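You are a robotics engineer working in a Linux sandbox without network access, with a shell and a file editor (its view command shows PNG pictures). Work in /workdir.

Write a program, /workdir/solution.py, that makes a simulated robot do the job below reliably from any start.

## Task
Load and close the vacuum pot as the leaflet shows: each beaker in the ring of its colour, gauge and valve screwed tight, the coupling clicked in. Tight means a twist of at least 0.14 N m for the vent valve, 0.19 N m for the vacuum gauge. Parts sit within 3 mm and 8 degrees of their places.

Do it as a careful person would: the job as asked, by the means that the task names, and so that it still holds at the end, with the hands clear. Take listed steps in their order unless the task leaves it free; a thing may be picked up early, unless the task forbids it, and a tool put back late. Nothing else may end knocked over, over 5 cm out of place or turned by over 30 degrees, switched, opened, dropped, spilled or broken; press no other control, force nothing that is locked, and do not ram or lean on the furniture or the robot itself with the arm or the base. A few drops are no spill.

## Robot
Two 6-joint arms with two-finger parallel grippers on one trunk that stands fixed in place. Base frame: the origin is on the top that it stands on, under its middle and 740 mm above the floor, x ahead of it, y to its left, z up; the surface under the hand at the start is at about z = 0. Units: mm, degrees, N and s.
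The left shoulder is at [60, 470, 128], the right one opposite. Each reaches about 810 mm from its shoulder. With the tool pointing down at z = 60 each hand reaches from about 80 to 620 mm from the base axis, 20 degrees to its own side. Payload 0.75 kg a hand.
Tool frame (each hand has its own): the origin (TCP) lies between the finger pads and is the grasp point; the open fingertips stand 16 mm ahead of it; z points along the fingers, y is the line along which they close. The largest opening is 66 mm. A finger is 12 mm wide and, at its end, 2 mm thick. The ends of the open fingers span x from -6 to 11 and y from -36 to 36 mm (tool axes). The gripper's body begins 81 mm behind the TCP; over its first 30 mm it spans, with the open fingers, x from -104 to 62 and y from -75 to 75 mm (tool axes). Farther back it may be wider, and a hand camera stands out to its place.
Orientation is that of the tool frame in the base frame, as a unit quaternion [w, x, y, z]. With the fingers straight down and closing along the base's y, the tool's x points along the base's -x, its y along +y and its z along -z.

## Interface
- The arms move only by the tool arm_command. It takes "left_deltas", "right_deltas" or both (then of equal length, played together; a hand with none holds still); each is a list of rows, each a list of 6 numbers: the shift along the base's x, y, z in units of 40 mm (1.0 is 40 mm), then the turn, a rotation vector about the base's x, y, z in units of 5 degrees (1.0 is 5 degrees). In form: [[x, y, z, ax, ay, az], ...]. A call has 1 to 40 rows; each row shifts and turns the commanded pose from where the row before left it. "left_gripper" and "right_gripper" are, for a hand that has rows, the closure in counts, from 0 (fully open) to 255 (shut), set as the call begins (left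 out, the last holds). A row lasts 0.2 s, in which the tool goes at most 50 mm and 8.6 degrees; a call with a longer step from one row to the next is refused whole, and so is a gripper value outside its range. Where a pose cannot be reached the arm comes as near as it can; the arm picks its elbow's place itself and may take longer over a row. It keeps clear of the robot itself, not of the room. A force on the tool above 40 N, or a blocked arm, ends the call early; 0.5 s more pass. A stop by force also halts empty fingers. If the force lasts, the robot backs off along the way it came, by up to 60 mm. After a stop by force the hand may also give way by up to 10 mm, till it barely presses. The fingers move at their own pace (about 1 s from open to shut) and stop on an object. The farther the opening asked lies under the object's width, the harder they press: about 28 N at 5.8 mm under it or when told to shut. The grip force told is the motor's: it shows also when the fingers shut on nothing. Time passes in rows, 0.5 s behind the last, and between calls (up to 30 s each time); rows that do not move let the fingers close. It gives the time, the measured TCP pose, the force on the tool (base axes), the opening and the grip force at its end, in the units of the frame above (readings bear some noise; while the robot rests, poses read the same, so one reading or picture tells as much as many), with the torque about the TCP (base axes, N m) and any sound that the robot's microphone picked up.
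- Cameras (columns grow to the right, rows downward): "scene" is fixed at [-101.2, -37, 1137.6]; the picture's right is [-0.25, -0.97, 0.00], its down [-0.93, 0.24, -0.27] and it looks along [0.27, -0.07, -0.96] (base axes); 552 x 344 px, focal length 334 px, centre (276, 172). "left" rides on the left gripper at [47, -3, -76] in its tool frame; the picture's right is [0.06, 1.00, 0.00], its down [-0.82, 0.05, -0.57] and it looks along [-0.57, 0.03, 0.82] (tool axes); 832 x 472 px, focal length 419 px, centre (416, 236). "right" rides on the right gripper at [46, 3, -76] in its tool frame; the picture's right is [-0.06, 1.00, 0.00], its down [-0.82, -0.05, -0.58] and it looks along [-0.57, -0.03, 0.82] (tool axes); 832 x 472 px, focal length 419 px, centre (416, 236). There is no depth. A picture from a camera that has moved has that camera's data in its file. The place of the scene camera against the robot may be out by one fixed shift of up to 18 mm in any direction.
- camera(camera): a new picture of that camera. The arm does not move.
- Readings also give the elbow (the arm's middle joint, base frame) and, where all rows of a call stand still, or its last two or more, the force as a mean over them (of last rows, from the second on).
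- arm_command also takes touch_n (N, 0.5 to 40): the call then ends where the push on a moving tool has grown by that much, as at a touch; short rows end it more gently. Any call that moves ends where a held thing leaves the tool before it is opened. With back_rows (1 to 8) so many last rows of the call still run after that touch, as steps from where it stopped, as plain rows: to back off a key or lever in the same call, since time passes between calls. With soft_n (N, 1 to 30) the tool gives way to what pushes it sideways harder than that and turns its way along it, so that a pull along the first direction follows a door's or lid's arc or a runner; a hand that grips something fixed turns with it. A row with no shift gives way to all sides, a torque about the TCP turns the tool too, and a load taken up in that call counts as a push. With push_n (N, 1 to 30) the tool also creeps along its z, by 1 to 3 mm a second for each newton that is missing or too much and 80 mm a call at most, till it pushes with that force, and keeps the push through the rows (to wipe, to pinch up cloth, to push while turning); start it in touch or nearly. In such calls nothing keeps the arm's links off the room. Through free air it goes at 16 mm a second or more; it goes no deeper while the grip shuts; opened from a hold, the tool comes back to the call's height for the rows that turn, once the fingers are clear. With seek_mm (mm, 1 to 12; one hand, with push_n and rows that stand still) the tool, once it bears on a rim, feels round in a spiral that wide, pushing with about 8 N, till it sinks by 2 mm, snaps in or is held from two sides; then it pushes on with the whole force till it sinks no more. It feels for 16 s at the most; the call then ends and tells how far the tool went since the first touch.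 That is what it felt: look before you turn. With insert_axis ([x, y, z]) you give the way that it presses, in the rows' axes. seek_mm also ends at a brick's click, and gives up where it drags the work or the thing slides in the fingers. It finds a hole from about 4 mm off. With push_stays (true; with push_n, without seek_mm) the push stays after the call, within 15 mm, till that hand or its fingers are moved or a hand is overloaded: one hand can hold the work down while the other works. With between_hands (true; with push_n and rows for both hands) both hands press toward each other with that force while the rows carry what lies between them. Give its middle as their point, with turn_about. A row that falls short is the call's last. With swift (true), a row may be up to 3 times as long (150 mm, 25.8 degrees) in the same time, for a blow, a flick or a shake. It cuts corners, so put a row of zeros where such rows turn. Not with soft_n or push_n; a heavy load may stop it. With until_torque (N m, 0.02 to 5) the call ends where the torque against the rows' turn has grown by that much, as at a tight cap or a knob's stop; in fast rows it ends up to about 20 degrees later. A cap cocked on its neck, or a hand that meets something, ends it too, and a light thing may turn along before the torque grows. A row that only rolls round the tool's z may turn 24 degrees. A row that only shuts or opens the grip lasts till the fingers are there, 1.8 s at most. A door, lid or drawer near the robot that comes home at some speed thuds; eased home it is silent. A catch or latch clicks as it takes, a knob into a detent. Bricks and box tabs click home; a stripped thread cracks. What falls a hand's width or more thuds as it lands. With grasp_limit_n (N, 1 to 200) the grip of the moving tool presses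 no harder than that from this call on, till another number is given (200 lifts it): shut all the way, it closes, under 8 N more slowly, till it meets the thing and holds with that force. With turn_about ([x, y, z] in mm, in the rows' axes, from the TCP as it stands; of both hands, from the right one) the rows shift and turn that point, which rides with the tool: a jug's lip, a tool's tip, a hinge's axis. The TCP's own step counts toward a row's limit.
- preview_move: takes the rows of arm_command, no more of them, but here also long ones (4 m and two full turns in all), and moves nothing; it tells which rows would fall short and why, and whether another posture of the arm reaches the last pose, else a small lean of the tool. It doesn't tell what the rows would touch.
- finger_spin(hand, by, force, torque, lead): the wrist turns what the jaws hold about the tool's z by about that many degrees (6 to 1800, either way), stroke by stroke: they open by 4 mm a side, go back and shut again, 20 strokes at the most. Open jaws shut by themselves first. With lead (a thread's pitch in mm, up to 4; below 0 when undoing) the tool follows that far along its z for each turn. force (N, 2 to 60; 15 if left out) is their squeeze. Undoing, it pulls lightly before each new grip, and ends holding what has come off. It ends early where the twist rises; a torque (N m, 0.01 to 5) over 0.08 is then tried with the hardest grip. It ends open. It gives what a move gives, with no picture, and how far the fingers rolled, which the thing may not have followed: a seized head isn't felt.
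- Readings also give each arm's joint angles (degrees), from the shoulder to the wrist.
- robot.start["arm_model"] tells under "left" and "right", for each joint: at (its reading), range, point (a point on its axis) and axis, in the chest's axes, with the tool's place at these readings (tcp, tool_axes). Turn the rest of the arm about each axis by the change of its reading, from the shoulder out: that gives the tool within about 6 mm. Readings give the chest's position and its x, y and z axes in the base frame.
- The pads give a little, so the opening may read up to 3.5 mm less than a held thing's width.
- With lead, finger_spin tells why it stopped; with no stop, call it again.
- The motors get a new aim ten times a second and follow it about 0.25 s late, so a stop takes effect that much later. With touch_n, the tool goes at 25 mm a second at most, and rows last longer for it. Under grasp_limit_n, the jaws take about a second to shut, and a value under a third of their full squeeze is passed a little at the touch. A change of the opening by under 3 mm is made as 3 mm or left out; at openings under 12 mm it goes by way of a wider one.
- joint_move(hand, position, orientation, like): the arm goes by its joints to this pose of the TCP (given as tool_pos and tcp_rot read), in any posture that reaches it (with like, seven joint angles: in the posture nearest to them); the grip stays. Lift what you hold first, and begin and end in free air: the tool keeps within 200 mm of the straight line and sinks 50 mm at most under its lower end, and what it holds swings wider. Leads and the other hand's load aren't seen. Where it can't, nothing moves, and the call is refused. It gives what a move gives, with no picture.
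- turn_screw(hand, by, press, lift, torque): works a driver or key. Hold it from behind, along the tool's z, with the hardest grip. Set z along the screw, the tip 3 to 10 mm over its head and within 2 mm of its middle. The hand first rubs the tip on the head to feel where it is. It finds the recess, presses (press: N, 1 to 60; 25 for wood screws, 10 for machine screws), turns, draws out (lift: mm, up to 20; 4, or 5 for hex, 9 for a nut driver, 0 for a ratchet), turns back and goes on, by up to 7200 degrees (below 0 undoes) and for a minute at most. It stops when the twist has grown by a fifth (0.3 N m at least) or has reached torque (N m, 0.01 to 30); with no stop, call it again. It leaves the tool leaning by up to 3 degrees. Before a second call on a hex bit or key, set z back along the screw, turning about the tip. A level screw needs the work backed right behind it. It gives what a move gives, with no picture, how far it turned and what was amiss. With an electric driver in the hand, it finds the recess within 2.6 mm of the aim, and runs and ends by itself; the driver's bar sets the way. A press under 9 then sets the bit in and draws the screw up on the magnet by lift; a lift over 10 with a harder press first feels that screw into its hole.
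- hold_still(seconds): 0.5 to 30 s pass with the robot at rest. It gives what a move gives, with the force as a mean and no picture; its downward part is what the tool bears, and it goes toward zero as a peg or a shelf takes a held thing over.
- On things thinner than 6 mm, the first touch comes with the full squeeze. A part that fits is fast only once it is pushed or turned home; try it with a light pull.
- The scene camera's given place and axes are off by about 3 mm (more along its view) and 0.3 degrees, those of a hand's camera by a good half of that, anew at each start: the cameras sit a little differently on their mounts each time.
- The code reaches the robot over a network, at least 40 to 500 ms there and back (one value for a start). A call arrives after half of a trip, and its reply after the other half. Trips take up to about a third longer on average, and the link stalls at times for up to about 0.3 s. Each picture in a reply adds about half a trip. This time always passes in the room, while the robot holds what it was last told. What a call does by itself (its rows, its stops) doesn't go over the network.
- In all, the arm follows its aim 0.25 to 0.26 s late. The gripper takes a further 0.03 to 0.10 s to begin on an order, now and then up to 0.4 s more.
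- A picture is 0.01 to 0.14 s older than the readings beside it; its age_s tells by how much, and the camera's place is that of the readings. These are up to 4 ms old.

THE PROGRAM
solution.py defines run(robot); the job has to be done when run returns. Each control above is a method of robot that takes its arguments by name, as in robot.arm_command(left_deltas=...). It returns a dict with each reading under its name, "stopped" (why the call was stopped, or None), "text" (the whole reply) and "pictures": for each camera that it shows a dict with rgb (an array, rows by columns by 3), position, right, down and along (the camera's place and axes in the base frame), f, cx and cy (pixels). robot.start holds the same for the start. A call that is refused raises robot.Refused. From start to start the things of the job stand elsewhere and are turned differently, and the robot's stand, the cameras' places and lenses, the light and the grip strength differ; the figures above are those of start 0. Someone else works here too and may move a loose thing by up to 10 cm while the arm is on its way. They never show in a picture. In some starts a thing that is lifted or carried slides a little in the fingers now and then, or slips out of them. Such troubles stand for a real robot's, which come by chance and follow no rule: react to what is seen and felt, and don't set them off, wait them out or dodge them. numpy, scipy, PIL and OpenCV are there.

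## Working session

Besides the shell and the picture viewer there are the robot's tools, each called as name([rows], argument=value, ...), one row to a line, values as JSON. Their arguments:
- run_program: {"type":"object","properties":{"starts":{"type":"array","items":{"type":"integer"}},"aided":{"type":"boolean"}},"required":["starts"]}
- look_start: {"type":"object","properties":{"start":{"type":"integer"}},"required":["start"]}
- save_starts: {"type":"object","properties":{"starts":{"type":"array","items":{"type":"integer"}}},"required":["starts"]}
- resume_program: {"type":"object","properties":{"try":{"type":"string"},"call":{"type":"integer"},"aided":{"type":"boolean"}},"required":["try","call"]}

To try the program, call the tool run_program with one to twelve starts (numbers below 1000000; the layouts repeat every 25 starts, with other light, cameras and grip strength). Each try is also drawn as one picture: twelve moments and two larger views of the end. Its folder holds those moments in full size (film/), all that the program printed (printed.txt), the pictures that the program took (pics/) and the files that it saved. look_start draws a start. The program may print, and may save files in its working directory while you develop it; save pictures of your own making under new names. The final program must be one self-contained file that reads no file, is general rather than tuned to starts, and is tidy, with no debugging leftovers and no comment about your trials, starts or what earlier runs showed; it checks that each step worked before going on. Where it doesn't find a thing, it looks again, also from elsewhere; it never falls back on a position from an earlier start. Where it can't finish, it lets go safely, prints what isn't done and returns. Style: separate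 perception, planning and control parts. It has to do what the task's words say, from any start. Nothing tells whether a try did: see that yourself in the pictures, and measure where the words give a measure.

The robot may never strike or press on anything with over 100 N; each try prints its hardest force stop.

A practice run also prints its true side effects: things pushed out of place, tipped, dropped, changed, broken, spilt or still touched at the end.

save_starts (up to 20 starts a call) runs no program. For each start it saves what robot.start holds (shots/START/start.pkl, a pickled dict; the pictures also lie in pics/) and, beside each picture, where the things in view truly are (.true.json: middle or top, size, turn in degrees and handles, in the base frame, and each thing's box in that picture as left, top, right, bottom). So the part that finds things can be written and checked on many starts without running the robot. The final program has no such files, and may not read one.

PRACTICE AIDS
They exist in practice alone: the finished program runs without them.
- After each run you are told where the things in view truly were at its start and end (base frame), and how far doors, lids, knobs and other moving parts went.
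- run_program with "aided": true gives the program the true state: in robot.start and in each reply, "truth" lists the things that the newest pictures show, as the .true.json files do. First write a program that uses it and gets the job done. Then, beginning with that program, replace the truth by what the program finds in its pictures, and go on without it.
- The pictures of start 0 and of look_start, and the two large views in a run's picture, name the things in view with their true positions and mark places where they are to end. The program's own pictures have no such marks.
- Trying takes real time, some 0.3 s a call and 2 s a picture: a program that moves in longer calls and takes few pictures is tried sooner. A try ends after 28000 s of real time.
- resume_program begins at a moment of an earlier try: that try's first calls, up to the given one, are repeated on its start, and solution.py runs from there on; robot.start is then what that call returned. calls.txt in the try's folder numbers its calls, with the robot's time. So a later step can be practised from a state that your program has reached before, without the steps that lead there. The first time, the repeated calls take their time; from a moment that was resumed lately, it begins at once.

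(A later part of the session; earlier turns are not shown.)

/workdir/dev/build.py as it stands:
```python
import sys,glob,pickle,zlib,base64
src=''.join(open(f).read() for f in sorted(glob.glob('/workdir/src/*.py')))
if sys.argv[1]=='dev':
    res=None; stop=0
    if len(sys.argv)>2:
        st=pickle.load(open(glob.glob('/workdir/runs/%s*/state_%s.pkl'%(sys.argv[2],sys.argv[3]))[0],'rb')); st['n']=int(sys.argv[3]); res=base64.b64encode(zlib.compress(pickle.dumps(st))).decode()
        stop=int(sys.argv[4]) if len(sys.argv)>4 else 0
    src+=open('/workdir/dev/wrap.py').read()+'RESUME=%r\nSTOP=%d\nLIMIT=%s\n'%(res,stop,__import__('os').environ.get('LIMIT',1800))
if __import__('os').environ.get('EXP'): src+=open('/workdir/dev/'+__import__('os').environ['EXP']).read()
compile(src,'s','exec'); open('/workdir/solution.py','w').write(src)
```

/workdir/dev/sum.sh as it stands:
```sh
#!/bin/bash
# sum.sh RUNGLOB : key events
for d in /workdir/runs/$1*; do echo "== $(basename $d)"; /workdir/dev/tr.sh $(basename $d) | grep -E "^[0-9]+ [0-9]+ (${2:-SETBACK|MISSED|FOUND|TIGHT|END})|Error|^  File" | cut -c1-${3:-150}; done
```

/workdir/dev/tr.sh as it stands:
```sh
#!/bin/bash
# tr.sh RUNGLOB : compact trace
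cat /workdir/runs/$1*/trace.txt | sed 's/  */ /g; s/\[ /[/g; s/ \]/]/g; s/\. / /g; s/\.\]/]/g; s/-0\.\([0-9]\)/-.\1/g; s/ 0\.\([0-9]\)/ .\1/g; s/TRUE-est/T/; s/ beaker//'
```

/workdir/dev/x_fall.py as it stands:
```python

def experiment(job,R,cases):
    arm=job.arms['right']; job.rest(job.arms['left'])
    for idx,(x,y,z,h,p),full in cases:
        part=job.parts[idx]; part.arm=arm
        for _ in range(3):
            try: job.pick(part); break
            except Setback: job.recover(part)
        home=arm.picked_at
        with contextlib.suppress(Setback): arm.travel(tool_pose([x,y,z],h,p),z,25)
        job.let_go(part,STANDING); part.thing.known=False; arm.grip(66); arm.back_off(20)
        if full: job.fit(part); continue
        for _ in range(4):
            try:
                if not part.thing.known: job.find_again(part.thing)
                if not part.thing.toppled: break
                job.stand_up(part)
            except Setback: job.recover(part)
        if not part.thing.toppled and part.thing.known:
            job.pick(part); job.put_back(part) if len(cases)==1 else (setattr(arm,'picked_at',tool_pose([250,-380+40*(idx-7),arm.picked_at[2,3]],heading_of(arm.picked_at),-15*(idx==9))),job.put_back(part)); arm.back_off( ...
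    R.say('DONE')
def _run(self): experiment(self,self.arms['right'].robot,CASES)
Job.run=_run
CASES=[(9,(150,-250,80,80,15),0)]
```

```bash
cd /workdir; dev/tr.sh 056 | grep -vE " (move|grip|settle|back_off|reply) |obs (pot|lid)" | cut -c1-150 | head -70
```

```text
623 702 PICK hose coupling real 4 
630 710 obs hose coupling r #630 sup .65 n103 s1 [38.7 -342.9 11] tilt .0 T [-3.7 2.9 0] y0 t0 z11
635 714 obs hose coupling r #635 sup .88 n106 s1 [38.9 -342.8 11] tilt .0 T [-3.9 2.7 -0] y0 t0 z11
639 718 obs hose coupling r #639 sup .82 n102 s6 [38.9 -342.8 11] tilt .0 T [-3.9 2.8 -0] y0 t0 z11
647 730 FIND hose coupling
675 770 obs hose coupling r #652 sup .79 n118 s0 [143.4 -302.3 16.4] tilt .7 T [-4.1 4.1 .6] t90 z7
675 770 obs hose coupling r #656 sup .68 n120 s-0 [143.4 -302 16.9] tilt .4 T [-4.1 3.8 .1] t90 z7
675 770 obs hose coupling r #660 sup .76 n124 s2 [143.5 -302 16.9] tilt .4 T [-4.2 3.9 .1] t90 z7
675 770 obs hose coupling r #663 sup .73 n125 s1 [143.5 -302 16.9] tilt .4 T [-4.2 3.9 .1] t90 z7
675 770 obs hose coupling r #666 NONE [143.5 -302 16.9] tilt .4 T [-4.2 3.9 .1] t90 z7
675 770 obs hose coupling r #669 NONE [143.5 -302 16.9] tilt .4 T [-4.2 3.9 .1] t90 z7
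675 770 obs hose coupling r #672 sup .77 n121 s4 [143.4 -301.9 17.1] tilt .3 T [-4.1 3.8 -.1] t90 z7
675 770 obs hose coupling r #675 sup .70 n124 s6 [143.3 -301.9 17.2] tilt .3 T [-4 3.8 -.2] t90 z7
675 770 FOUND hose coupling [143.3 -301.9 17.2] 90 -99 T [-4 3.8 -.2] t90 z7
675 770 STAND_UP hose coupling real 64 
675 770 PICK hose coupling real 64 
682 792 obs hose coupling r #682 sup .72 n123 s3 [143.1 -302.3 17.2] tilt .3 T [-3.8 4.2 -.2] t90 z7
688 796 obs hose coupling r #688 sup .69 n123 s2 [143.4 -302 17.2] tilt .3 T [-4.1 3.9 -.2] t90 z7
691 800 obs hose coupling r #691 sup .59 n120 s7 [143 -302.2 17.2] tilt .1 T [-3.7 4.1 -.2] t90 z7
698 823 obs hose coupling H r #698 sup .74 n87 s1 [212.7 -249.7 91.8] tilt 1.5 T [-4.8 3.8 -.7] t90 z80
707 833 sink [6.3] r [208.2 -249.2 26.1] h179 f[-4 -5 10] tw-.03 w16.8
709 836 FIND hose coupling
738 882 obs hose coupling r #715 sup .74 n124 s-2 [210.7 -249.6 16.1] tilt .4 T [-4.8 4.6 .9] t90 z7
738 882 obs hose coupling r #719 sup .85 n110 s1 [210.7 -249.4 16.4] tilt .6 T [-4.8 4.4 .6] t90 z7
738 882 obs hose coupling r #723 sup .82 n119 s7 [210.6 -249.2 16.7] tilt .5 T [-4.7 4.2 .3] t90 z7
738 882 obs hose coupling r #726 sup .75 n122 s3 [210.6 -249.2 16.9] tilt .5 T [-4.7 4.2 .1] t90 z7
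738 882 obs hose coupling r #729 NONE [210.6 -249.2 16.9] tilt .5 T [-4.7 4.2 .1] t90 z7
738 882 obs hose coupling r #732 NONE [210.6 -249.2 16.9] tilt .5 T [-4.7 4.2 .1] t90 z7
738 882 obs hose coupling r #735 sup .65 n124 s2 [210.6 -249.2 16.9] tilt .5 T [-4.7 4.1 .1] t90 z7
738 882 obs hose coupling r #738 sup .72 n125 s5 [210.6 -249.1 16.9] tilt .4 T [-4.7 4.1 .1] t90 z7
738 882 FOUND hose coupling [210.6 -249.1 16.9] 90 179 T [-4.7 4.1 .1] t90 z7
738 882 STAND_UP hose coupling real 151 
738 882 PICK hose coupling real 151 
744 892 obs hose coupling r #744 sup .71 n114 s1 [210.4 -249.2 16.9] tilt .4 T [-4.5 4.2 .1] t90 z7
749 896 obs hose coupling r #749 sup .67 n117 s15 [210 -249.2 16.9] tilt .6 T [-4.1 4.2 .1] t90 z7
753 900 obs hose coupling r #753 sup .66 n119 s13 [210 -249.2 17] tilt 1.0 T [-4.1 4.1 -.1] t90 z7
765 916 obs hose coupling H r #765 NONE [220 -248.6 87.6] tilt 31.0 T [-4.4 4.6 -.5] t60 z66
765 916 obs hose coupling H r #765 NONE [220 -248.6 87.6] tilt 31.0 T [-4.4 4.6 -.5] t60 z66
765 916 obs hose coupling H r #765 sup .68 n92 s0 [220 -248.4 88.3] tilt 30.4 T [-4.4 4.4 -1.3] t60 z66
776 930 sink [6.2] r [216 -250 39.7] h180 f[-4 -4 8] tw-.03 w16.8
778 934 FIND hose coupling
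807 979 obs hose coupling r #784 sup .92 n105 s-0 [205.3 -250.4 7.2] tilt .0 T [-4.3 4.4 .8] y0 t0 z8
807 979 obs hose coupling r #788 sup .86 n106 s0 [205.3 -250.2 7.5] tilt .0 T [-4.3 4.2 .5] y0 t0 z8
807 979 obs hose coupling r #792 sup .92 n105 s2 [205.3 -250.1 7.6] tilt .0 T [-4.3 4.1 .4] y0 t0 z8
807 979 obs hose coupling r #795 sup .91 n105 s4 [205.3 -250 7.8] tilt .0 T [-4.3 4 .2] y0 t0 z8
807 979 obs hose coupling r #798 NONE [205.3 -250 7.8] tilt .0 T [-4.3 4 .2] y0 t0 z8
807 979 obs hose coupling r #801 NONE [205.3 -250 7.8] tilt .0 T [-4.3 4 .2] y0 t0 z8
807 979 obs hose coupling r #804 sup .81 n105 s3 [205.1 -250 8] tilt .0 T [-4.1 4 0] y0 t0 z8
807 979 obs hose coupling r #807 sup .83 n109 s5 [205.2 -249.9 7.9] tilt .0 T [-4.2 3.9 .1] y0 t0 z8
807 979 FOUND hose coupling [205.2 -249.9 7.9] 0 -180 T [-4.2 3.9 .1] y0 t0 z8
807 979 PICK hose coupling real 230 
813 994 obs hose coupling r #813 sup .78 n103 s1 [205 -249.8 7.9] tilt .0 T [-4.1 3.8 .1] y0 t0 z8
818 998 obs hose coupling r #818 sup .89 n106 s2 [205.1 -249.9 7.9] tilt .0 T [-4.1 3.9 .1] y0 t0 z8
822 1002 obs hose coupling r #822 sup .83 n102 s5 [204.9 -249.9 8] tilt .1 T [-4 3.9 -0] y0 t0 z8
837 1018 sink [10] r [206.9 -247.6 40.7] h50 f[-3 -8 14] tw-.07 w16.8
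840 1021 DONE
842 1024 END real 258 cpu 22
```

```bash
cd /workdir; sed -i 's/^CASES=.*/CASES=[(7,(150,-250,130,80,15),1)]/' dev/x_fall.py; LIMIT=1900 EXP=x_fall.py python dev/build.py dev 051_start126 619
```

```text
(no output)
```

resume_program(try="runs/051_start126", call=619, aided=true)

```text
start 126: the program ran to its end; ended at 1106 s after 291 calls; force stops 0; side effects: none; picture: runs/057_start126/film.png
truly, at the start (base frame, mm): vacuum pot middle [185.0, -24.0, 37.0], turned -87.0 degrees; beaker carrier middle [80.0, 187.0, 37.0], turned -90.0 degrees; red resin beaker middle [236.0, -311.0, 34.0], turned -90.0 degrees; red resin beaker middle [236.0, -239.0, 34.0], turned -90.0 degrees; grey resin beaker middle [164.0, -239.0, 34.0], turned -90.0 degrees; white resin beaker middle [164.0, -311.0, 34.0], turned -90.0 degrees; sealing ring middle [200.0, -275.0, 14.0], turned -90.0 degrees; acrylic lid middle [219.0, 304.0, 30.0], turned -90.0 degrees; vacuum gauge middle [35.0, -265.0, 36.0], turned -90.0 degrees; vent valve middle [35.0, -190.0, 36.0], turned -90.0 degrees; hose coupling middle [35.0, -340.0, 37.0], turned -90.0 degrees; vacuum pot leaflet middle [443.0, -22.0, 133.0], turned -88.0 degrees; vacuum lid board middle [158.0, 255.0, 4.0], turned -90.0 degrees; beaker board middle [150.0, -275.0, 13.0], turned -90.0 degrees
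truly, at the end (base frame, mm): vacuum pot middle [185.0, -24.0, 37.0], turned -87.0 degrees; beaker carrier middle [185.0, -24.0, 37.0], turned -87.0 degrees; red resin beaker middle [156.0, -55.0, 38.0], turned -82.0 degrees; red resin beaker middle [214.0, 8.0, 38.0], turned -94.0 degrees; grey resin beaker middle [217.0, -52.0, 38.0], turned -11.0 degrees; white resin beaker middle [154.0, 6.0, 38.0], turned -7.0 degrees; sealing ring middle [186.0, -25.0, 75.0], turned -87.0 degrees; acrylic lid middle [184.0, -25.0, 90.0], turned -88.0 degrees; vacuum gauge middle [184.0, -25.0, 123.0], turned -82.0 degrees; vent valve middle [35.0, -191.0, 36.0], turned -90.0 degrees; hose coupling middle [35.0, -341.0, 37.0], turned -90.0 degrees; beaker board middle [150.0, -276.0, 13.0], turned -90.0 degrees; vacuum lid board middle [158.0, 255.0, 4.0], turned -90.0 degrees; vacuum pot leaflet middle [443.0, -22.0, 133.0], turned -88.0 degrees
The vacuum pot is loaded and closed.
```

```bash
cd /workdir; dev/sum.sh 057 "SETBACK|MISSED|FOUND|TIGHT|END|STAND_UP|ENTERED|PLACED"; cat src/10_geometry.py
```

```text
== 057_start126
675 770 FOUND vacuum gauge [151.1 -263.7 31.3] 54 -92 T [-4.4 4.2 .3] t53 z-11
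675 770 STAND_UP vacuum gauge real 75 
743 902 FOUND vacuum gauge [206.2 -252.2 8.2] 0 180 T [-5.2 4.2 -.2] y0 t0 z8
796 976 MISSED vacuum gauge [0.9 1.1 9.9] .6 -.0 ins .1 grip [-.6 -.1 -.4] .5
833 1008 ENTERED vacuum gauge [-.7 -.6 6.7] .4 -.0 ins 3.3 grip [-.6 -.1 -.4] .7
904 1097 TIGHT vacuum gauge 1454 1.53 8 4 7 11 2 12 8 12 8 9 11 9 11 18 19 25 25 28 28 28 34 38
908 1102 PLACED vacuum gauge [0.3 -.1 -0] .0 -.0
910 1106 END real 405 cpu 43
"""Load and close the vacuum pot.

The program has four parts:

* geometry:   rigid motions and the kinematics of the two arms,
* perception: models of the things, fitted to the hand cameras' pictures together
              with the errors of the arms, so that the robot calibrates itself as it looks,
* control:    moving a soft, sticking arm to where it is meant to be,
* planning:   the leaflet's steps, each one checked and if need be done again.

Units are mm, degrees, N and s. Poses are 4 x 4 matrices in the base frame.
"""
import contextlib
import itertools

import cv2
import numpy as np
from scipy.spatial.transform import Rotation


class Setback(Exception):
    """A step did not go as planned."""


# --------------------------------------------------------------------------------------
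# Geometry
# --------------------------------------------------------------------------------------

SIDES = ("left", "right")
MIRROR = {"left": -1.0, "right": 1.0}
UPPER_ARM = np.array([59.5, 0.0, 300.0])
FOREARM = 300.0
WRIST_TO_TCP = 199.8
TOOL_DOWN = np.diag([-1.0, 1.0, -1.0])


def turn(vector):
    """Rotation matrix of a rotation vector in degrees."""
    return cv2.Rodrigues(np.radians(np.asarray(vector, float)))[0]


def turn_vector(rotation):
    """Rotation vector, in degrees, of a rotation matrix."""
    return np.degrees(Rotation.from_matrix(rotation).as_rotvec())


def about_y(angle):
    return turn([0, angle, 0])


def about_z(angle):
    return turn([0, 0, angle])


def pose(position, rotation=None):
    result = np.eye(4)
    result[:3, 3] = position
    if rotation is not None:
        result[:3, :3] = rotation
    return result


def inverse(motion):
    return pose(-motion[:3, :3].T @ motion[:3, 3], motion[:3, :3].T)


def apply(motion, points):
    return np.asarray(points, float) @ motion[:3, :3].T + motion[:3, 3]


def shifted(motion, shift):
    return pose(motion[:3, 3] + shift, motion[:3, :3])


def at_height(motion, z):
    return shifted(motion, [0, 0, z - motion[2, 3]])


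def wrap(angle):
    return (angle + 180.0) % 360.0 - 180.0


def bearing(vector):
    return float(np.degrees(np.arctan2(vector[1], vector[0])))


def direction(angle):
    return about_z(angle)[:, 0]


def yaw_of(motion):
    return bearing(motion[:3, 0])


def tilt_of(motion):
    return float(np.degrees(np.arccos(np.clip(abs(motion[2, 2]), 0, 1))))


def tool_pose(position, heading, pitch=0.0):
    """Fingers down, the camera looking towards `heading`; `pitch` lifts the fingers that way."""
    return pose(position, about_z(heading) @ about_y(-pitch) @ TOOL_DOWN)


def heading_of(tool):
    return bearing(np.cross(tool[:3, 1], [0, 0, 1]))


def shoulder(side):
    return np.array([60.0, -470.0 * MIRROR[side], 128.0])


def azimuth(side, position):
    """Bearing of a place from the arm's shoulder."""
    return bearing(np.asarray(position)[:2] - shoulder(side)[:2])


def forward(side, joints):
    """Nominal TCP pose, and a point on each joint's axis with the axis itself."""
    sign = MIRROR[side]
    point, frame = shoulder(side), np.eye(3)
    links = (np.zeros(3), UPPER_ARM, [0, 0, FOREARM], np.zeros(3), np.zeros(3), [0, 0, WRIST_TO_TCP])
    points, axes = [], []
    for angle, rolls, link in zip(joints, (1, 0, 0, 1, 0, 1), links):
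        axis = np.array([0.0, 0.0, sign] if rolls else [0.0, 1.0, 0.0])
        points.append(point)
        axes.append(frame @ axis)
        frame = frame @ turn(axis * angle)
        point = point + frame @ link
    return pose(point, frame), np.array(points), np.array(axes)


def jacobian(side, joints, point):
    """Shift of `point` (mm) and turn of the tool (degrees) for one degree of each joint."""
    _, points, axes = forward(side, joints)
    return np.vstack([np.radians(np.cross(axes, point - points)).T, axes.T])


def solve_joints(side, tool):
    """Joint angles (elbow up) of a nominal TCP pose."""
    sign = MIRROR[side]
    wrist = tool[:3, 3] - WRIST_TO_TCP * tool[:3, 2] - shoulder(side)
    reach, upper = np.hypot(wrist[0], wrist[1]), np.linalg.norm(UPPER_ARM)
    crank = np.degrees(np.arctan2(UPPER_ARM[0], UPPER_ARM[2]))
    cosine = (wrist @ wrist - upper ** 2 - FOREARM ** 2) / (2 * upper * FOREARM)
    bend = np.arccos(np.clip(cosine, -1, 1))
    lean = np.arctan2(reach, wrist[2]) - np.arctan2(FOREARM * np.sin(bend), upper + FOREARM * np.cos(bend))
    waist, lift, elbow = bearing(wrist), np.degrees(lean) - crank, np.degrees(bend) + crank
    rest = (about_z(waist) @ about_y(lift + elbow)).T @ tool[:3, :3]
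    return np.array([sign * waist, lift, elbow, sign * bearing(rest[:2, 2]),
                     np.degrees(np.arccos(np.clip(rest[2, 2], -1, 1))),
                     sign * bearing([-rest[2, 0], rest[2, 1]])])


def within_range(joints):
    """Whether the joints keep a margin from their stops and from the stretched arm."""
    return bool(np.all(joints > [-170, -100, 22, -120, 8, -173]) and np.all(joints < [170, 67, 172, 120, 123, 173]))


def pose_error(actual, wanted, point=(0, 0, 0)):
    """Shift of a point of the tool, and turn, that lead from `actual` to `wanted`."""
    return np.r_[apply(wanted, point) - apply(actual, point), turn_vector(wanted[:3, :3] @ actual[:3, :3].T)]


class Calibration:
    """How an arm and its camera differ from their readings.

    The 17 errors are: joint offsets (6), shift (3) and tilt (2) of the arm's foot,
    shift (3) and turn (3) of the camera on its mount.
    """

    SPREAD = np.r_[0.8, 0.8, 0.8, 3.0, 3.0, 3.0, 5.0, 5.0, 3.0, 0.25, 0.25, [1.2] * 3, [0.15] * 3]

    def __init__(self, side):
        self.side = side
        self.mount, self.mount_readings = np.eye(4), 0
        self.errors = np.zeros(len(self.SPREAD))

    def read_mount(self, joints, camera):
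        """Average the camera's nominal place on the tool over readings taken together."""
        self.mount_readings += 1
        step = pose_error(self.mount, inverse(forward(self.side, joints)[0]) @ camera) / self.mount_readings
        self.mount = pose(self.mount[:3, 3] + step[:3], turn(step[3:]) @ self.mount[:3, :3])

    def joints_behind(self, camera):
        """The joint readings that go with a reading of the camera's pose."""
        return solve_joints(self.side, camera @ inverse(self.mount))

    def _foot(self):
        centre = shoulder(self.side) * [1, 1, 0]
        tilt = turn([self.errors[9], self.errors[10], 0])
        return pose(centre - tilt @ centre + self.errors[6:9], tilt)

    def tool(self, joints):
        return self._foot() @ forward(self.side, joints + self.errors[:6])[0]

    def joints(self, tool):
        return solve_joints(self.side, inverse(self._foot()) @ tool) - self.errors[:6]

    def camera_in_tool(self):
        return pose(self.mount[:3, 3] + self.errors[11:14], turn(self.errors[14:17]) @ self.mount[:3, :3])

    def camera(self, reading):
        return self.tool(self.joints_behind(reading)) @ self.camera_in_tool()
```

```bash
cd /workdir; cat src/20_perception.py
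```

```text
# --------------------------------------------------------------------------------------
# Perception: pictures
# --------------------------------------------------------------------------------------

# Log ratios red/green and blue/green, log brightness against the picture's bright parts; then their spreads.
COLOURS = {
    "red": ((1.05, 0.04, -0.7), (0.7, 0.2, 1.1)),
    "orange": ((0.72, -0.44, -0.5), (0.22, 0.22, 0.8)),
    "blue": ((-0.4, 0.4, -0.7), (0.3, 0.24, 1.0)),
    "teal": ((-0.22, 0.0, -0.5), (0.16, 0.14, 0.7)),
    "brass": ((0.27, -0.95, -0.7), (0.2, 0.45, 1.2)),
    "white": ((0.0, -0.02, 0.3), (0.14, 0.14, 0.35)),
    "black": ((0.03, -0.03, -1.2), (0.2, 0.2, 0.8)),
}

REDNESS, BRIGHTNESS = 0, 2

# A finger as its own camera sees it: x, y beyond half the opening, and z in the tool frame.
FINGER = np.array([[-26, 6, -57], [-1.5, 0, 16], [8.5, 0, 16], [20, 21, -35.5], [28, 23, -47], [28, 70, -47],
                   [-26, 110, -57]], float)


def camera_pose(shot):
    """The camera's pose as the readings give it."""
    left, _, right = np.linalg.svd(np.array([shot["right"], shot["down"], shot["along"]]).T)
    return pose(shot["position"], left @ right)


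def sample(image, pixels):
    """An image's values at a two-dimensional array of places."""
    if not pixels.size:
        return np.zeros(pixels.shape[:2] + image.shape[2:], image.dtype)
    return cv2.remap(image, pixels.astype(np.float32), None, cv2.INTER_LINEAR)


class Picture:
    """A hand camera's picture, with the maps that models are matched against."""

    FULL_SCALE = 30000

    def __init__(self, shot, calibration, opening):
        self.calibration = calibration
        self.reading = camera_pose(shot)
        self.focal = float(shot["f"])
        self.centre = np.array([shot["cx"], shot["cy"]], np.float32) - 0.5
        self.rgb = np.asarray(shot["rgb"], np.uint8)
        smooth = cv2.GaussianBlur(np.sqrt(self.rgb.astype(np.float32) + 8), (0, 0), 0.7)
        self.slope_x = cv2.Sobel(smooth, cv2.CV_32F, 1, 0, scale=1 / 8)
        self.slope_y = cv2.Sobel(smooth, cv2.CV_32F, 0, 1, scale=1 / 8)
        self.clear = self._clear_of_fingers(opening)
        strength = np.sqrt((self.slope_x ** 2 + self.slope_y ** 2).sum(axis=2))
        self.grain = max(0.02, float(np.median(strength[self.clear > 0])))
        self._maps = {}

    @property
    def camera(self):
        return self.calibration.camera(self.reading)

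    def _clear_of_fingers(self, opening):
        clear = np.ones(self.rgb.shape[:2], np.uint8)
        for sign in (1, -1):
            outline = apply(inverse(self.calibration.mount), (FINGER + [0, opening / 2, 0]) * [1, sign, 1])
            cv2.fillPoly(clear, [np.round(self.project(outline)).astype(np.int32)], 0)
        clear = cv2.erode(clear, cv2.getStructuringElement(cv2.MORPH_ELLIPSE, (17, 17)))
        return np.pad(clear[3:-3, 3:-3], 3).astype(np.float32)

    def project(self, points):
        """Pixels of points in the camera's frame."""
        return self.centre + self.focal * points[..., :2] / np.maximum(points[..., 2:], 1e-3)

    def normals(self, points, tangents):
        """Unit normals, in the picture, of edges in the camera's frame."""
        along = tangents[..., :2] * points[..., 2:] - points[..., :2] * tangents[..., 2:]
        along = along / (np.hypot(along[..., :1], along[..., 1:]) + 1e-9)
        return np.concatenate([along[..., 1:], -along[..., :1]], axis=-1)

    def shows(self, points):
        return sample(self.clear, self.project(points)[None])[0] > 0.99

    def tones(self):
        """Each pixel's colour in the terms of COLOURS."""
        red, green, blue = cv2.split(np.log(cv2.GaussianBlur(self.rgb.astype(np.float32), (0, 0), 0.8) + 6))
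        bright = (red + green + blue) / 3
        return red - green, blue - green, bright - np.float32(np.percentile(bright[::3, ::3][self.clear[::3, ::3] > 0], 75))

    def _field(self, kind):
        if kind == "edges":
            xx, yy, xy = (np.einsum("ijk,ijk->ij", *pair) for pair in (
                (self.slope_x, self.slope_x), (self.slope_y, self.slope_y), (self.slope_x, self.slope_y)))
            return np.dstack([xx - yy, 2 * xy]) * (self.clear / (xx + yy + (4 * self.grain) ** 2))[..., None]
        misfits = (np.square((tone - middle) / spread) for tone, middle, spread in zip(self.tones(), *COLOURS[kind]))
        return self.clear * np.exp(-0.5 * sum(map(np.square, misfits)))

    def measure(self, kind, blur, points):
        """How much of a colour or, for "edges", of an edge with its doubled angle shows at the points.

        The maps are kept as whole numbers and, the more they are blurred, at ever lower resolution.
        """
        zoom = min(1.0, 1.1 / blur)
        if kind not in self._maps:
            self._maps[kind] = (self._field(kind) * self.FULL_SCALE).astype(np.int16)
        if (kind, blur) not in self._maps:
            self._maps[kind, blur] = cv2.resize(cv2.GaussianBlur(self._maps[kind], (0, 0), blur), None, fx=zoom, fy=zoom)
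        return sample(self._maps[kind, blur], (self.project(points) + 0.5) * zoom - 0.5) / np.float32(self.FULL_SCALE)

    def edges_near(self, pixels, normals, window):
        """For each model point, the offset along its normal of the likeliest edge, and a weight."""
        steps = np.arange(-window - 0.5, window + 0.75, 0.5)
        places = pixels[:, None] + steps[:, None] * normals[:, None]
        slope_x, slope_y = sample(self.slope_x, places), sample(self.slope_y, places)
        normal_x, normal_y = normals[:, 0, None, None], normals[:, 1, None, None]
        across = np.linalg.norm(slope_x * normal_x + slope_y * normal_y, axis=2)
        along = np.linalg.norm(slope_x * normal_y - slope_y * normal_x, axis=2)
        before, middle, after = across[:, :-2], across[:, 1:-1], across[:, 2:]
        peaks = (middle >= before) & (middle > after) & (middle > 1.7 * along[:, 1:-1]) & (middle > 2 * self.grain)
        peaks = peaks * middle / (middle + 4 * self.grain) * (sample(self.clear, places[:, 1:-1]) > 0.99)
        best = np.arange(len(pixels)), np.argmax(peaks * np.exp(-1.5 * (steps[1:-1] / window) ** 2), axis=1)
        bend = np.minimum(before[best] - 2 * middle[best] + after[best], -1e-6)
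        return steps[1:-1][best[1]] + np.clip(0.25 * (before[best] - after[best]) / bend, -0.5, 0.5), peaks[best]


# --------------------------------------------------------------------------------------
# Perception: what the things look like
# --------------------------------------------------------------------------------------

def circle(radius, z, x=0.0, y=0.0):
    """Points and tangents of a level circle."""
    angles = np.linspace(0, 2 * np.pi, int(np.clip(3 * radius, 24, 150)), endpoint=False)
    outward = np.c_[np.cos(angles), np.sin(angles), 0 * angles]
    return [x, y, z] + radius * outward, np.cross([0, 0, 1], outward)


def line(start, end):
    start, span = np.array(start, float), np.subtract(end, start)
    count = int(np.clip(np.linalg.norm(span) / 2, 6, 40))
    return start + np.linspace(0.1, 0.9, count)[:, None] * span, np.tile(span / np.linalg.norm(span), (count, 1))


def lines(*corners):
    return [line(start, end) for start, end in zip(corners, corners[1:])]


class Shape:
    """A thing's edges, colours and bulk in its own frame, whose origin is the middle of its foot.

    patches: (colour, points); walls: cones (foot radius, foot z, top radius, top z) round the z axis, which
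    show as outlines; solids: tubes (x, y, inner radius, outer radius, foot z, top z), which hide what is behind.
    A thing that is not round has a key: (the turns that leave its edges much alike, a colour channel,
    points where that channel is high, points where it is low).
    """

    def __init__(self, edges, patches=(), walls=(), solids=(), key=None):
        self.edges, self.patches, self.walls, self.solids, self.key = edges, patches, walls, solids, key
        self.keyed = key is not None
        points = np.vstack([points for points, _ in edges])
        self.radius = float(np.hypot(points[:, 0], points[:, 1]).max())
        self.height = float(points[:, 2].max())
        self.size = len(points)
        self.sketch = [np.vstack([part[np.linspace(0, len(part), int(1.8 * len(part) ** 0.5), False, dtype=int)]
                                  for part in parts]) for parts in zip(*edges)]

    def outline(self, eye):
        """Points, tangents and edge numbers of all that may show as an edge from `eye`."""
        edges = list(self.edges)
        for foot_radius, foot_z, top_radius, top_z in self.walls:
            level = foot_radius + (top_radius - foot_radius) * (eye[2] - foot_z) / (top_z - foot_z)
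            spread = np.degrees(np.arccos(np.clip(level / max(np.hypot(eye[0], eye[1]), 1e-6), -1, 1)))
            for sign in (1, -1):
                outward = direction(bearing(eye) + sign * spread)
                edges.append(line(foot_radius * outward + [0, 0, foot_z], top_radius * outward + [0, 0, top_z]))
        numbers = np.concatenate([np.full(len(points), number) for number, (points, _) in enumerate(edges)])
        return np.vstack([points for points, _ in edges]), np.vstack([tangents for _, tangents in edges]), numbers

    def hides(self, points, eye):
        """Which of the points lie behind this shape's bulk."""
        hidden = np.zeros(len(points), bool)
        rays = eye - points
        rise = np.where(np.abs(rays[:, 2]) < 1e-6, 1e-6, rays[:, 2])
        for x, y, inner, outer, foot, top in self.solids:
            enter, leave = np.clip(np.sort([(foot + 0.3 - points[:, 2]) / rise, (top - 0.3 - points[:, 2]) / rise], 0), 0, 1)
            start, run = points[:, :2] - [x, y], rays[:, :2]
            nearest = np.clip(-(start * run).sum(axis=1) / ((run ** 2).sum(axis=1) + 1e-9), enter, leave)
            first, closest, last = (np.linalg.norm(start + part[:, None] * run, axis=1) for part in (enter, nearest, leave))
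            hidden |= (leave > enter) & (closest < outer - 0.2) & (np.maximum(first, last) > inner + 0.2)
        return hidden


class Toppled(Shape):
    """A fitting that has tipped over by `tilt` towards x. It is made of round sections (radius, foot z, top z).

    Its frame is level and lies in the middle of the widest section.
    """

    def __init__(self, tilt, colour, sections):
        radius, foot, top = max(sections)
        self.tilt = tilt
        self.tipping = pose([0, 0, 0], about_y(tilt)) @ pose([0, 0, -(foot + top) / 2])
        stems = [section for section in sections if section[0] < radius]
        rims = [(radius, foot), (radius, top)] + [(size, low if low < foot else high) for size, low, high in stems]
        self.upright = Shape([circle(size - 0.3, z) for size, z in rims],
                             walls=[(size, low, size, high) for size, low, high in sections],
                             solids=[(0, 0, 0, size - 0.3, low, high) for size, low, high in sections])
        points, tangents, numbers = self.outline(np.array([100.0, 0.0, 300.0]))
        body = circle(0.7 * radius, (top - foot) / 2) if tilt == 180 else circle(5, radius / 2)
        brass = np.vstack([line((0, 0, low), (0, 0, high))[0] for _, low, high in stems])
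        super().__init__([(points[numbers == number], tangents[numbers == number]) for number in np.unique(numbers)],
                         [(colour, body[0]), ("brass", apply(self.tipping, brass))])
        self.keyed = tilt < 180

    def rest(self, turned=0.0):
        """How high its frame stands over the ground, if it is turned by so much towards upright."""
        return -min((points @ about_y(turned))[:, 2].min() for points, _ in self.edges)

    def outline(self, eye):
        points, tangents, numbers = self.upright.outline(apply(inverse(self.tipping), eye))
        return apply(self.tipping, points), tangents @ self.tipping[:3, :3].T, numbers

    def hides(self, points, eye):
        return self.upright.hides(apply(inverse(self.tipping), points), apply(inverse(self.tipping), eye))


BOARD_TOP = 8.0
SEATS = [("red", (30.4, 30.4)), ("white", (-30.4, 30.4)), ("grey", (30.4, -30.4)), ("red", (-30.4, -30.4))]
PORT_SPACING = 60.0
RIB = np.vstack([circle(3.9, z, 73.3)[0] for z in (25, 35, 44)])
PORTS = [circle(7.6, 44, 0, y)[0] for y in (PORT_SPACING, -PORT_SPACING)]

POT = Shape(
    [circle(78.7, 74), circle(80.3, 73.5), circle(92.5, 69), circle(78.0, 8.6),
     *lines((78, -3.9, 45.6), (69.1, -3.9, 45.6), (69.1, 3.9, 45.6), (78, 3.9, 45.6)),
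     *(line((x, y, 10), (x, y, 45)) for x in (69.1, 78) for y in (-3.9, 3.9))],
    solids=[(0, 0, 78.7, 80.3, 0, 74), (0, 0, 80, 92.5, 66, 69), (73.3, 0, 0, 4, 8, 45.6)],
    key=(range(0, 360, 3), BRIGHTNESS, np.vstack([RIB @ about_z(12), RIB @ about_z(-12)]), RIB))
CARRIER = Shape(
    [circle(75.2, 4), circle(7, 58), *(circle(radius, 16, *seat) for _, seat in SEATS for radius in (17.7, 21.5)),
     *lines((75, -5.4, 4), (67.1, -5.4, 4), (67.1, 5.4, 4), (75, 5.4, 4))],
    patches=[("teal", circle(70, 4)[0][::5]),
             *((colour, circle(19.6, 16, *seat)[0][::4]) for colour, seat in SEATS if colour != "grey")],
    walls=[(7.5, 4, 7.5, 57)],
    solids=[(0, 0, 0, 75.2, 0, 4), (0, 0, 0, 7, 4, 58), *((*seat, 17.7, 21.5, 4, 16) for _, seat in SEATS)],
    key=((0, 180), BRIGHTNESS, *(circle(19.6, 16, *seat)[0] for _, seat in SEATS[1:3])))
RESIN = np.vstack([circle(radius, 40.4)[0] for radius in (5, 10, 14)])
PLAIN_BEAKER, RED_BEAKER = (
    Shape([circle(19.6, 52), circle(17.6, 52), circle(17.5, 40.4), circle(16.6, 0.3)], patches,
          walls=[(16.7, 2, 18.1, 40)], solids=[(0, 0, 0, 16.4, 0, 40.4)])
    for patches in ([], [("red", circle(12, 40.4)[0])]))
RING = Shape([circle(radius, z) for radius in (92, 82) for z in (11.7, 1.3)], [("orange", circle(87, 12)[0][::2])],
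             solids=[(0, 0, 82, 92, 0, 12)])
LID = Shape(
    [circle(92.9, 23.9), circle(92.9, 13.6),
     *lines(*((10.9 * x, 73.6 * y, 44) for x, y in ((1, -1), (1, 1), (-1, 1), (-1, -1), (1, -1)))),
     *(circle(radius, 44, 0, y) for y in (PORT_SPACING, -PORT_SPACING) for radius in (9.65, 5.3)),
     circle(9.65, 44), circle(7.3, 44)],
    patches=[("red", PORTS[0][::2]), ("blue", PORTS[1][::2])],
    solids=[(0, y, 0, 11, 24, 44) for y in range(-63, 64, 9)], key=((0, 180), REDNESS, *PORTS))
GAUGE = Shape([circle(20.05, 42.3), circle(23.05, 41), circle(23, 22)],
              [("white", circle(12, 42.3)[0]), ("black", circle(21.7, 41.4)[0][::2])],
              walls=[(23, 22, 23, 41)], solids=[(0, 0, 0, 22.8, 22, 41)])
VALVE = Shape([circle(12.3, 42), circle(12.3, 24.7), circle(3.65, 42)],
              [("red", circle(8.5, 42)[0]), ("brass", circle(1.5, 42.5)[0][::4])],
              walls=[(12.8, 26, 12.8, 40)], solids=[(0, 0, 0, 12.3, 24.5, 42)])
COUPLING = Shape([circle(3.93, 52), circle(4.85, 35.7), circle(8.87, 33.4), circle(8.8, 14.9)],
                 [("blue", circle(7, 33.7)[0]), ("brass", circle(2, 52)[0][::3])],
                 walls=[(4.6, 47, 3.93, 52), (8.85, 14.5, 8.85, 33.5)],
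                 solids=[(0, 0, 0, 3.9, 34, 52), (0, 0, 0, 4.6, 35, 47), (0, 0, 0, 8.7, 14.5, 33.7)])
TOPPLED = {GAUGE: [Toppled(tilt, "black", [(6.3, 0, 10), (9.3, 10, 22), (23.0, 22, 41.5)]) for tilt in (54, 90, 180)],
           VALVE: [Toppled(tilt, "red", [(4.7, 0, 10), (7.9, 10, 20), (12.5, 24.5, 42)]) for tilt in (71, 90, 180)],
           COUPLING: [Toppled(90, "blue", [(3.6, 0, 14.5), (8.85, 14.5, 33.7), (4.3, 33.7, 52)])]}
```

```bash
cd /workdir; awk 'length>120 {print FILENAME":"FNR": "length}' src/*.py; python -m pyflakes --version 2>&1 | head -1; grep -n "detail" dev/*.py | head
```

```text
src/20_perception.py:86: 124
src/20_perception.py:105: 121
src/20_perception.py:182: 125
src/20_perception.py:185: 124
src/25_scene.py:273: 130
src/25_scene.py:302: 122
src/25_scene.py:338: 124
src/25_scene.py:388: 124
src/25_scene.py:399: 125
src/25_scene.py:407: 131
src/30_control.py:216: 122
src/40_plan.py:61: 130
src/40_plan.py:94: 125
src/40_plan.py:219: 122
src/40_plan.py:357: 125
src/50_job.py:94: 124
src/50_job.py:104: 125
src/50_job.py:115: 121
python3.13: No module named pyflakes
dev/off.py:74:    num,res,q,scale,u,n=si.detail; out=[]
```

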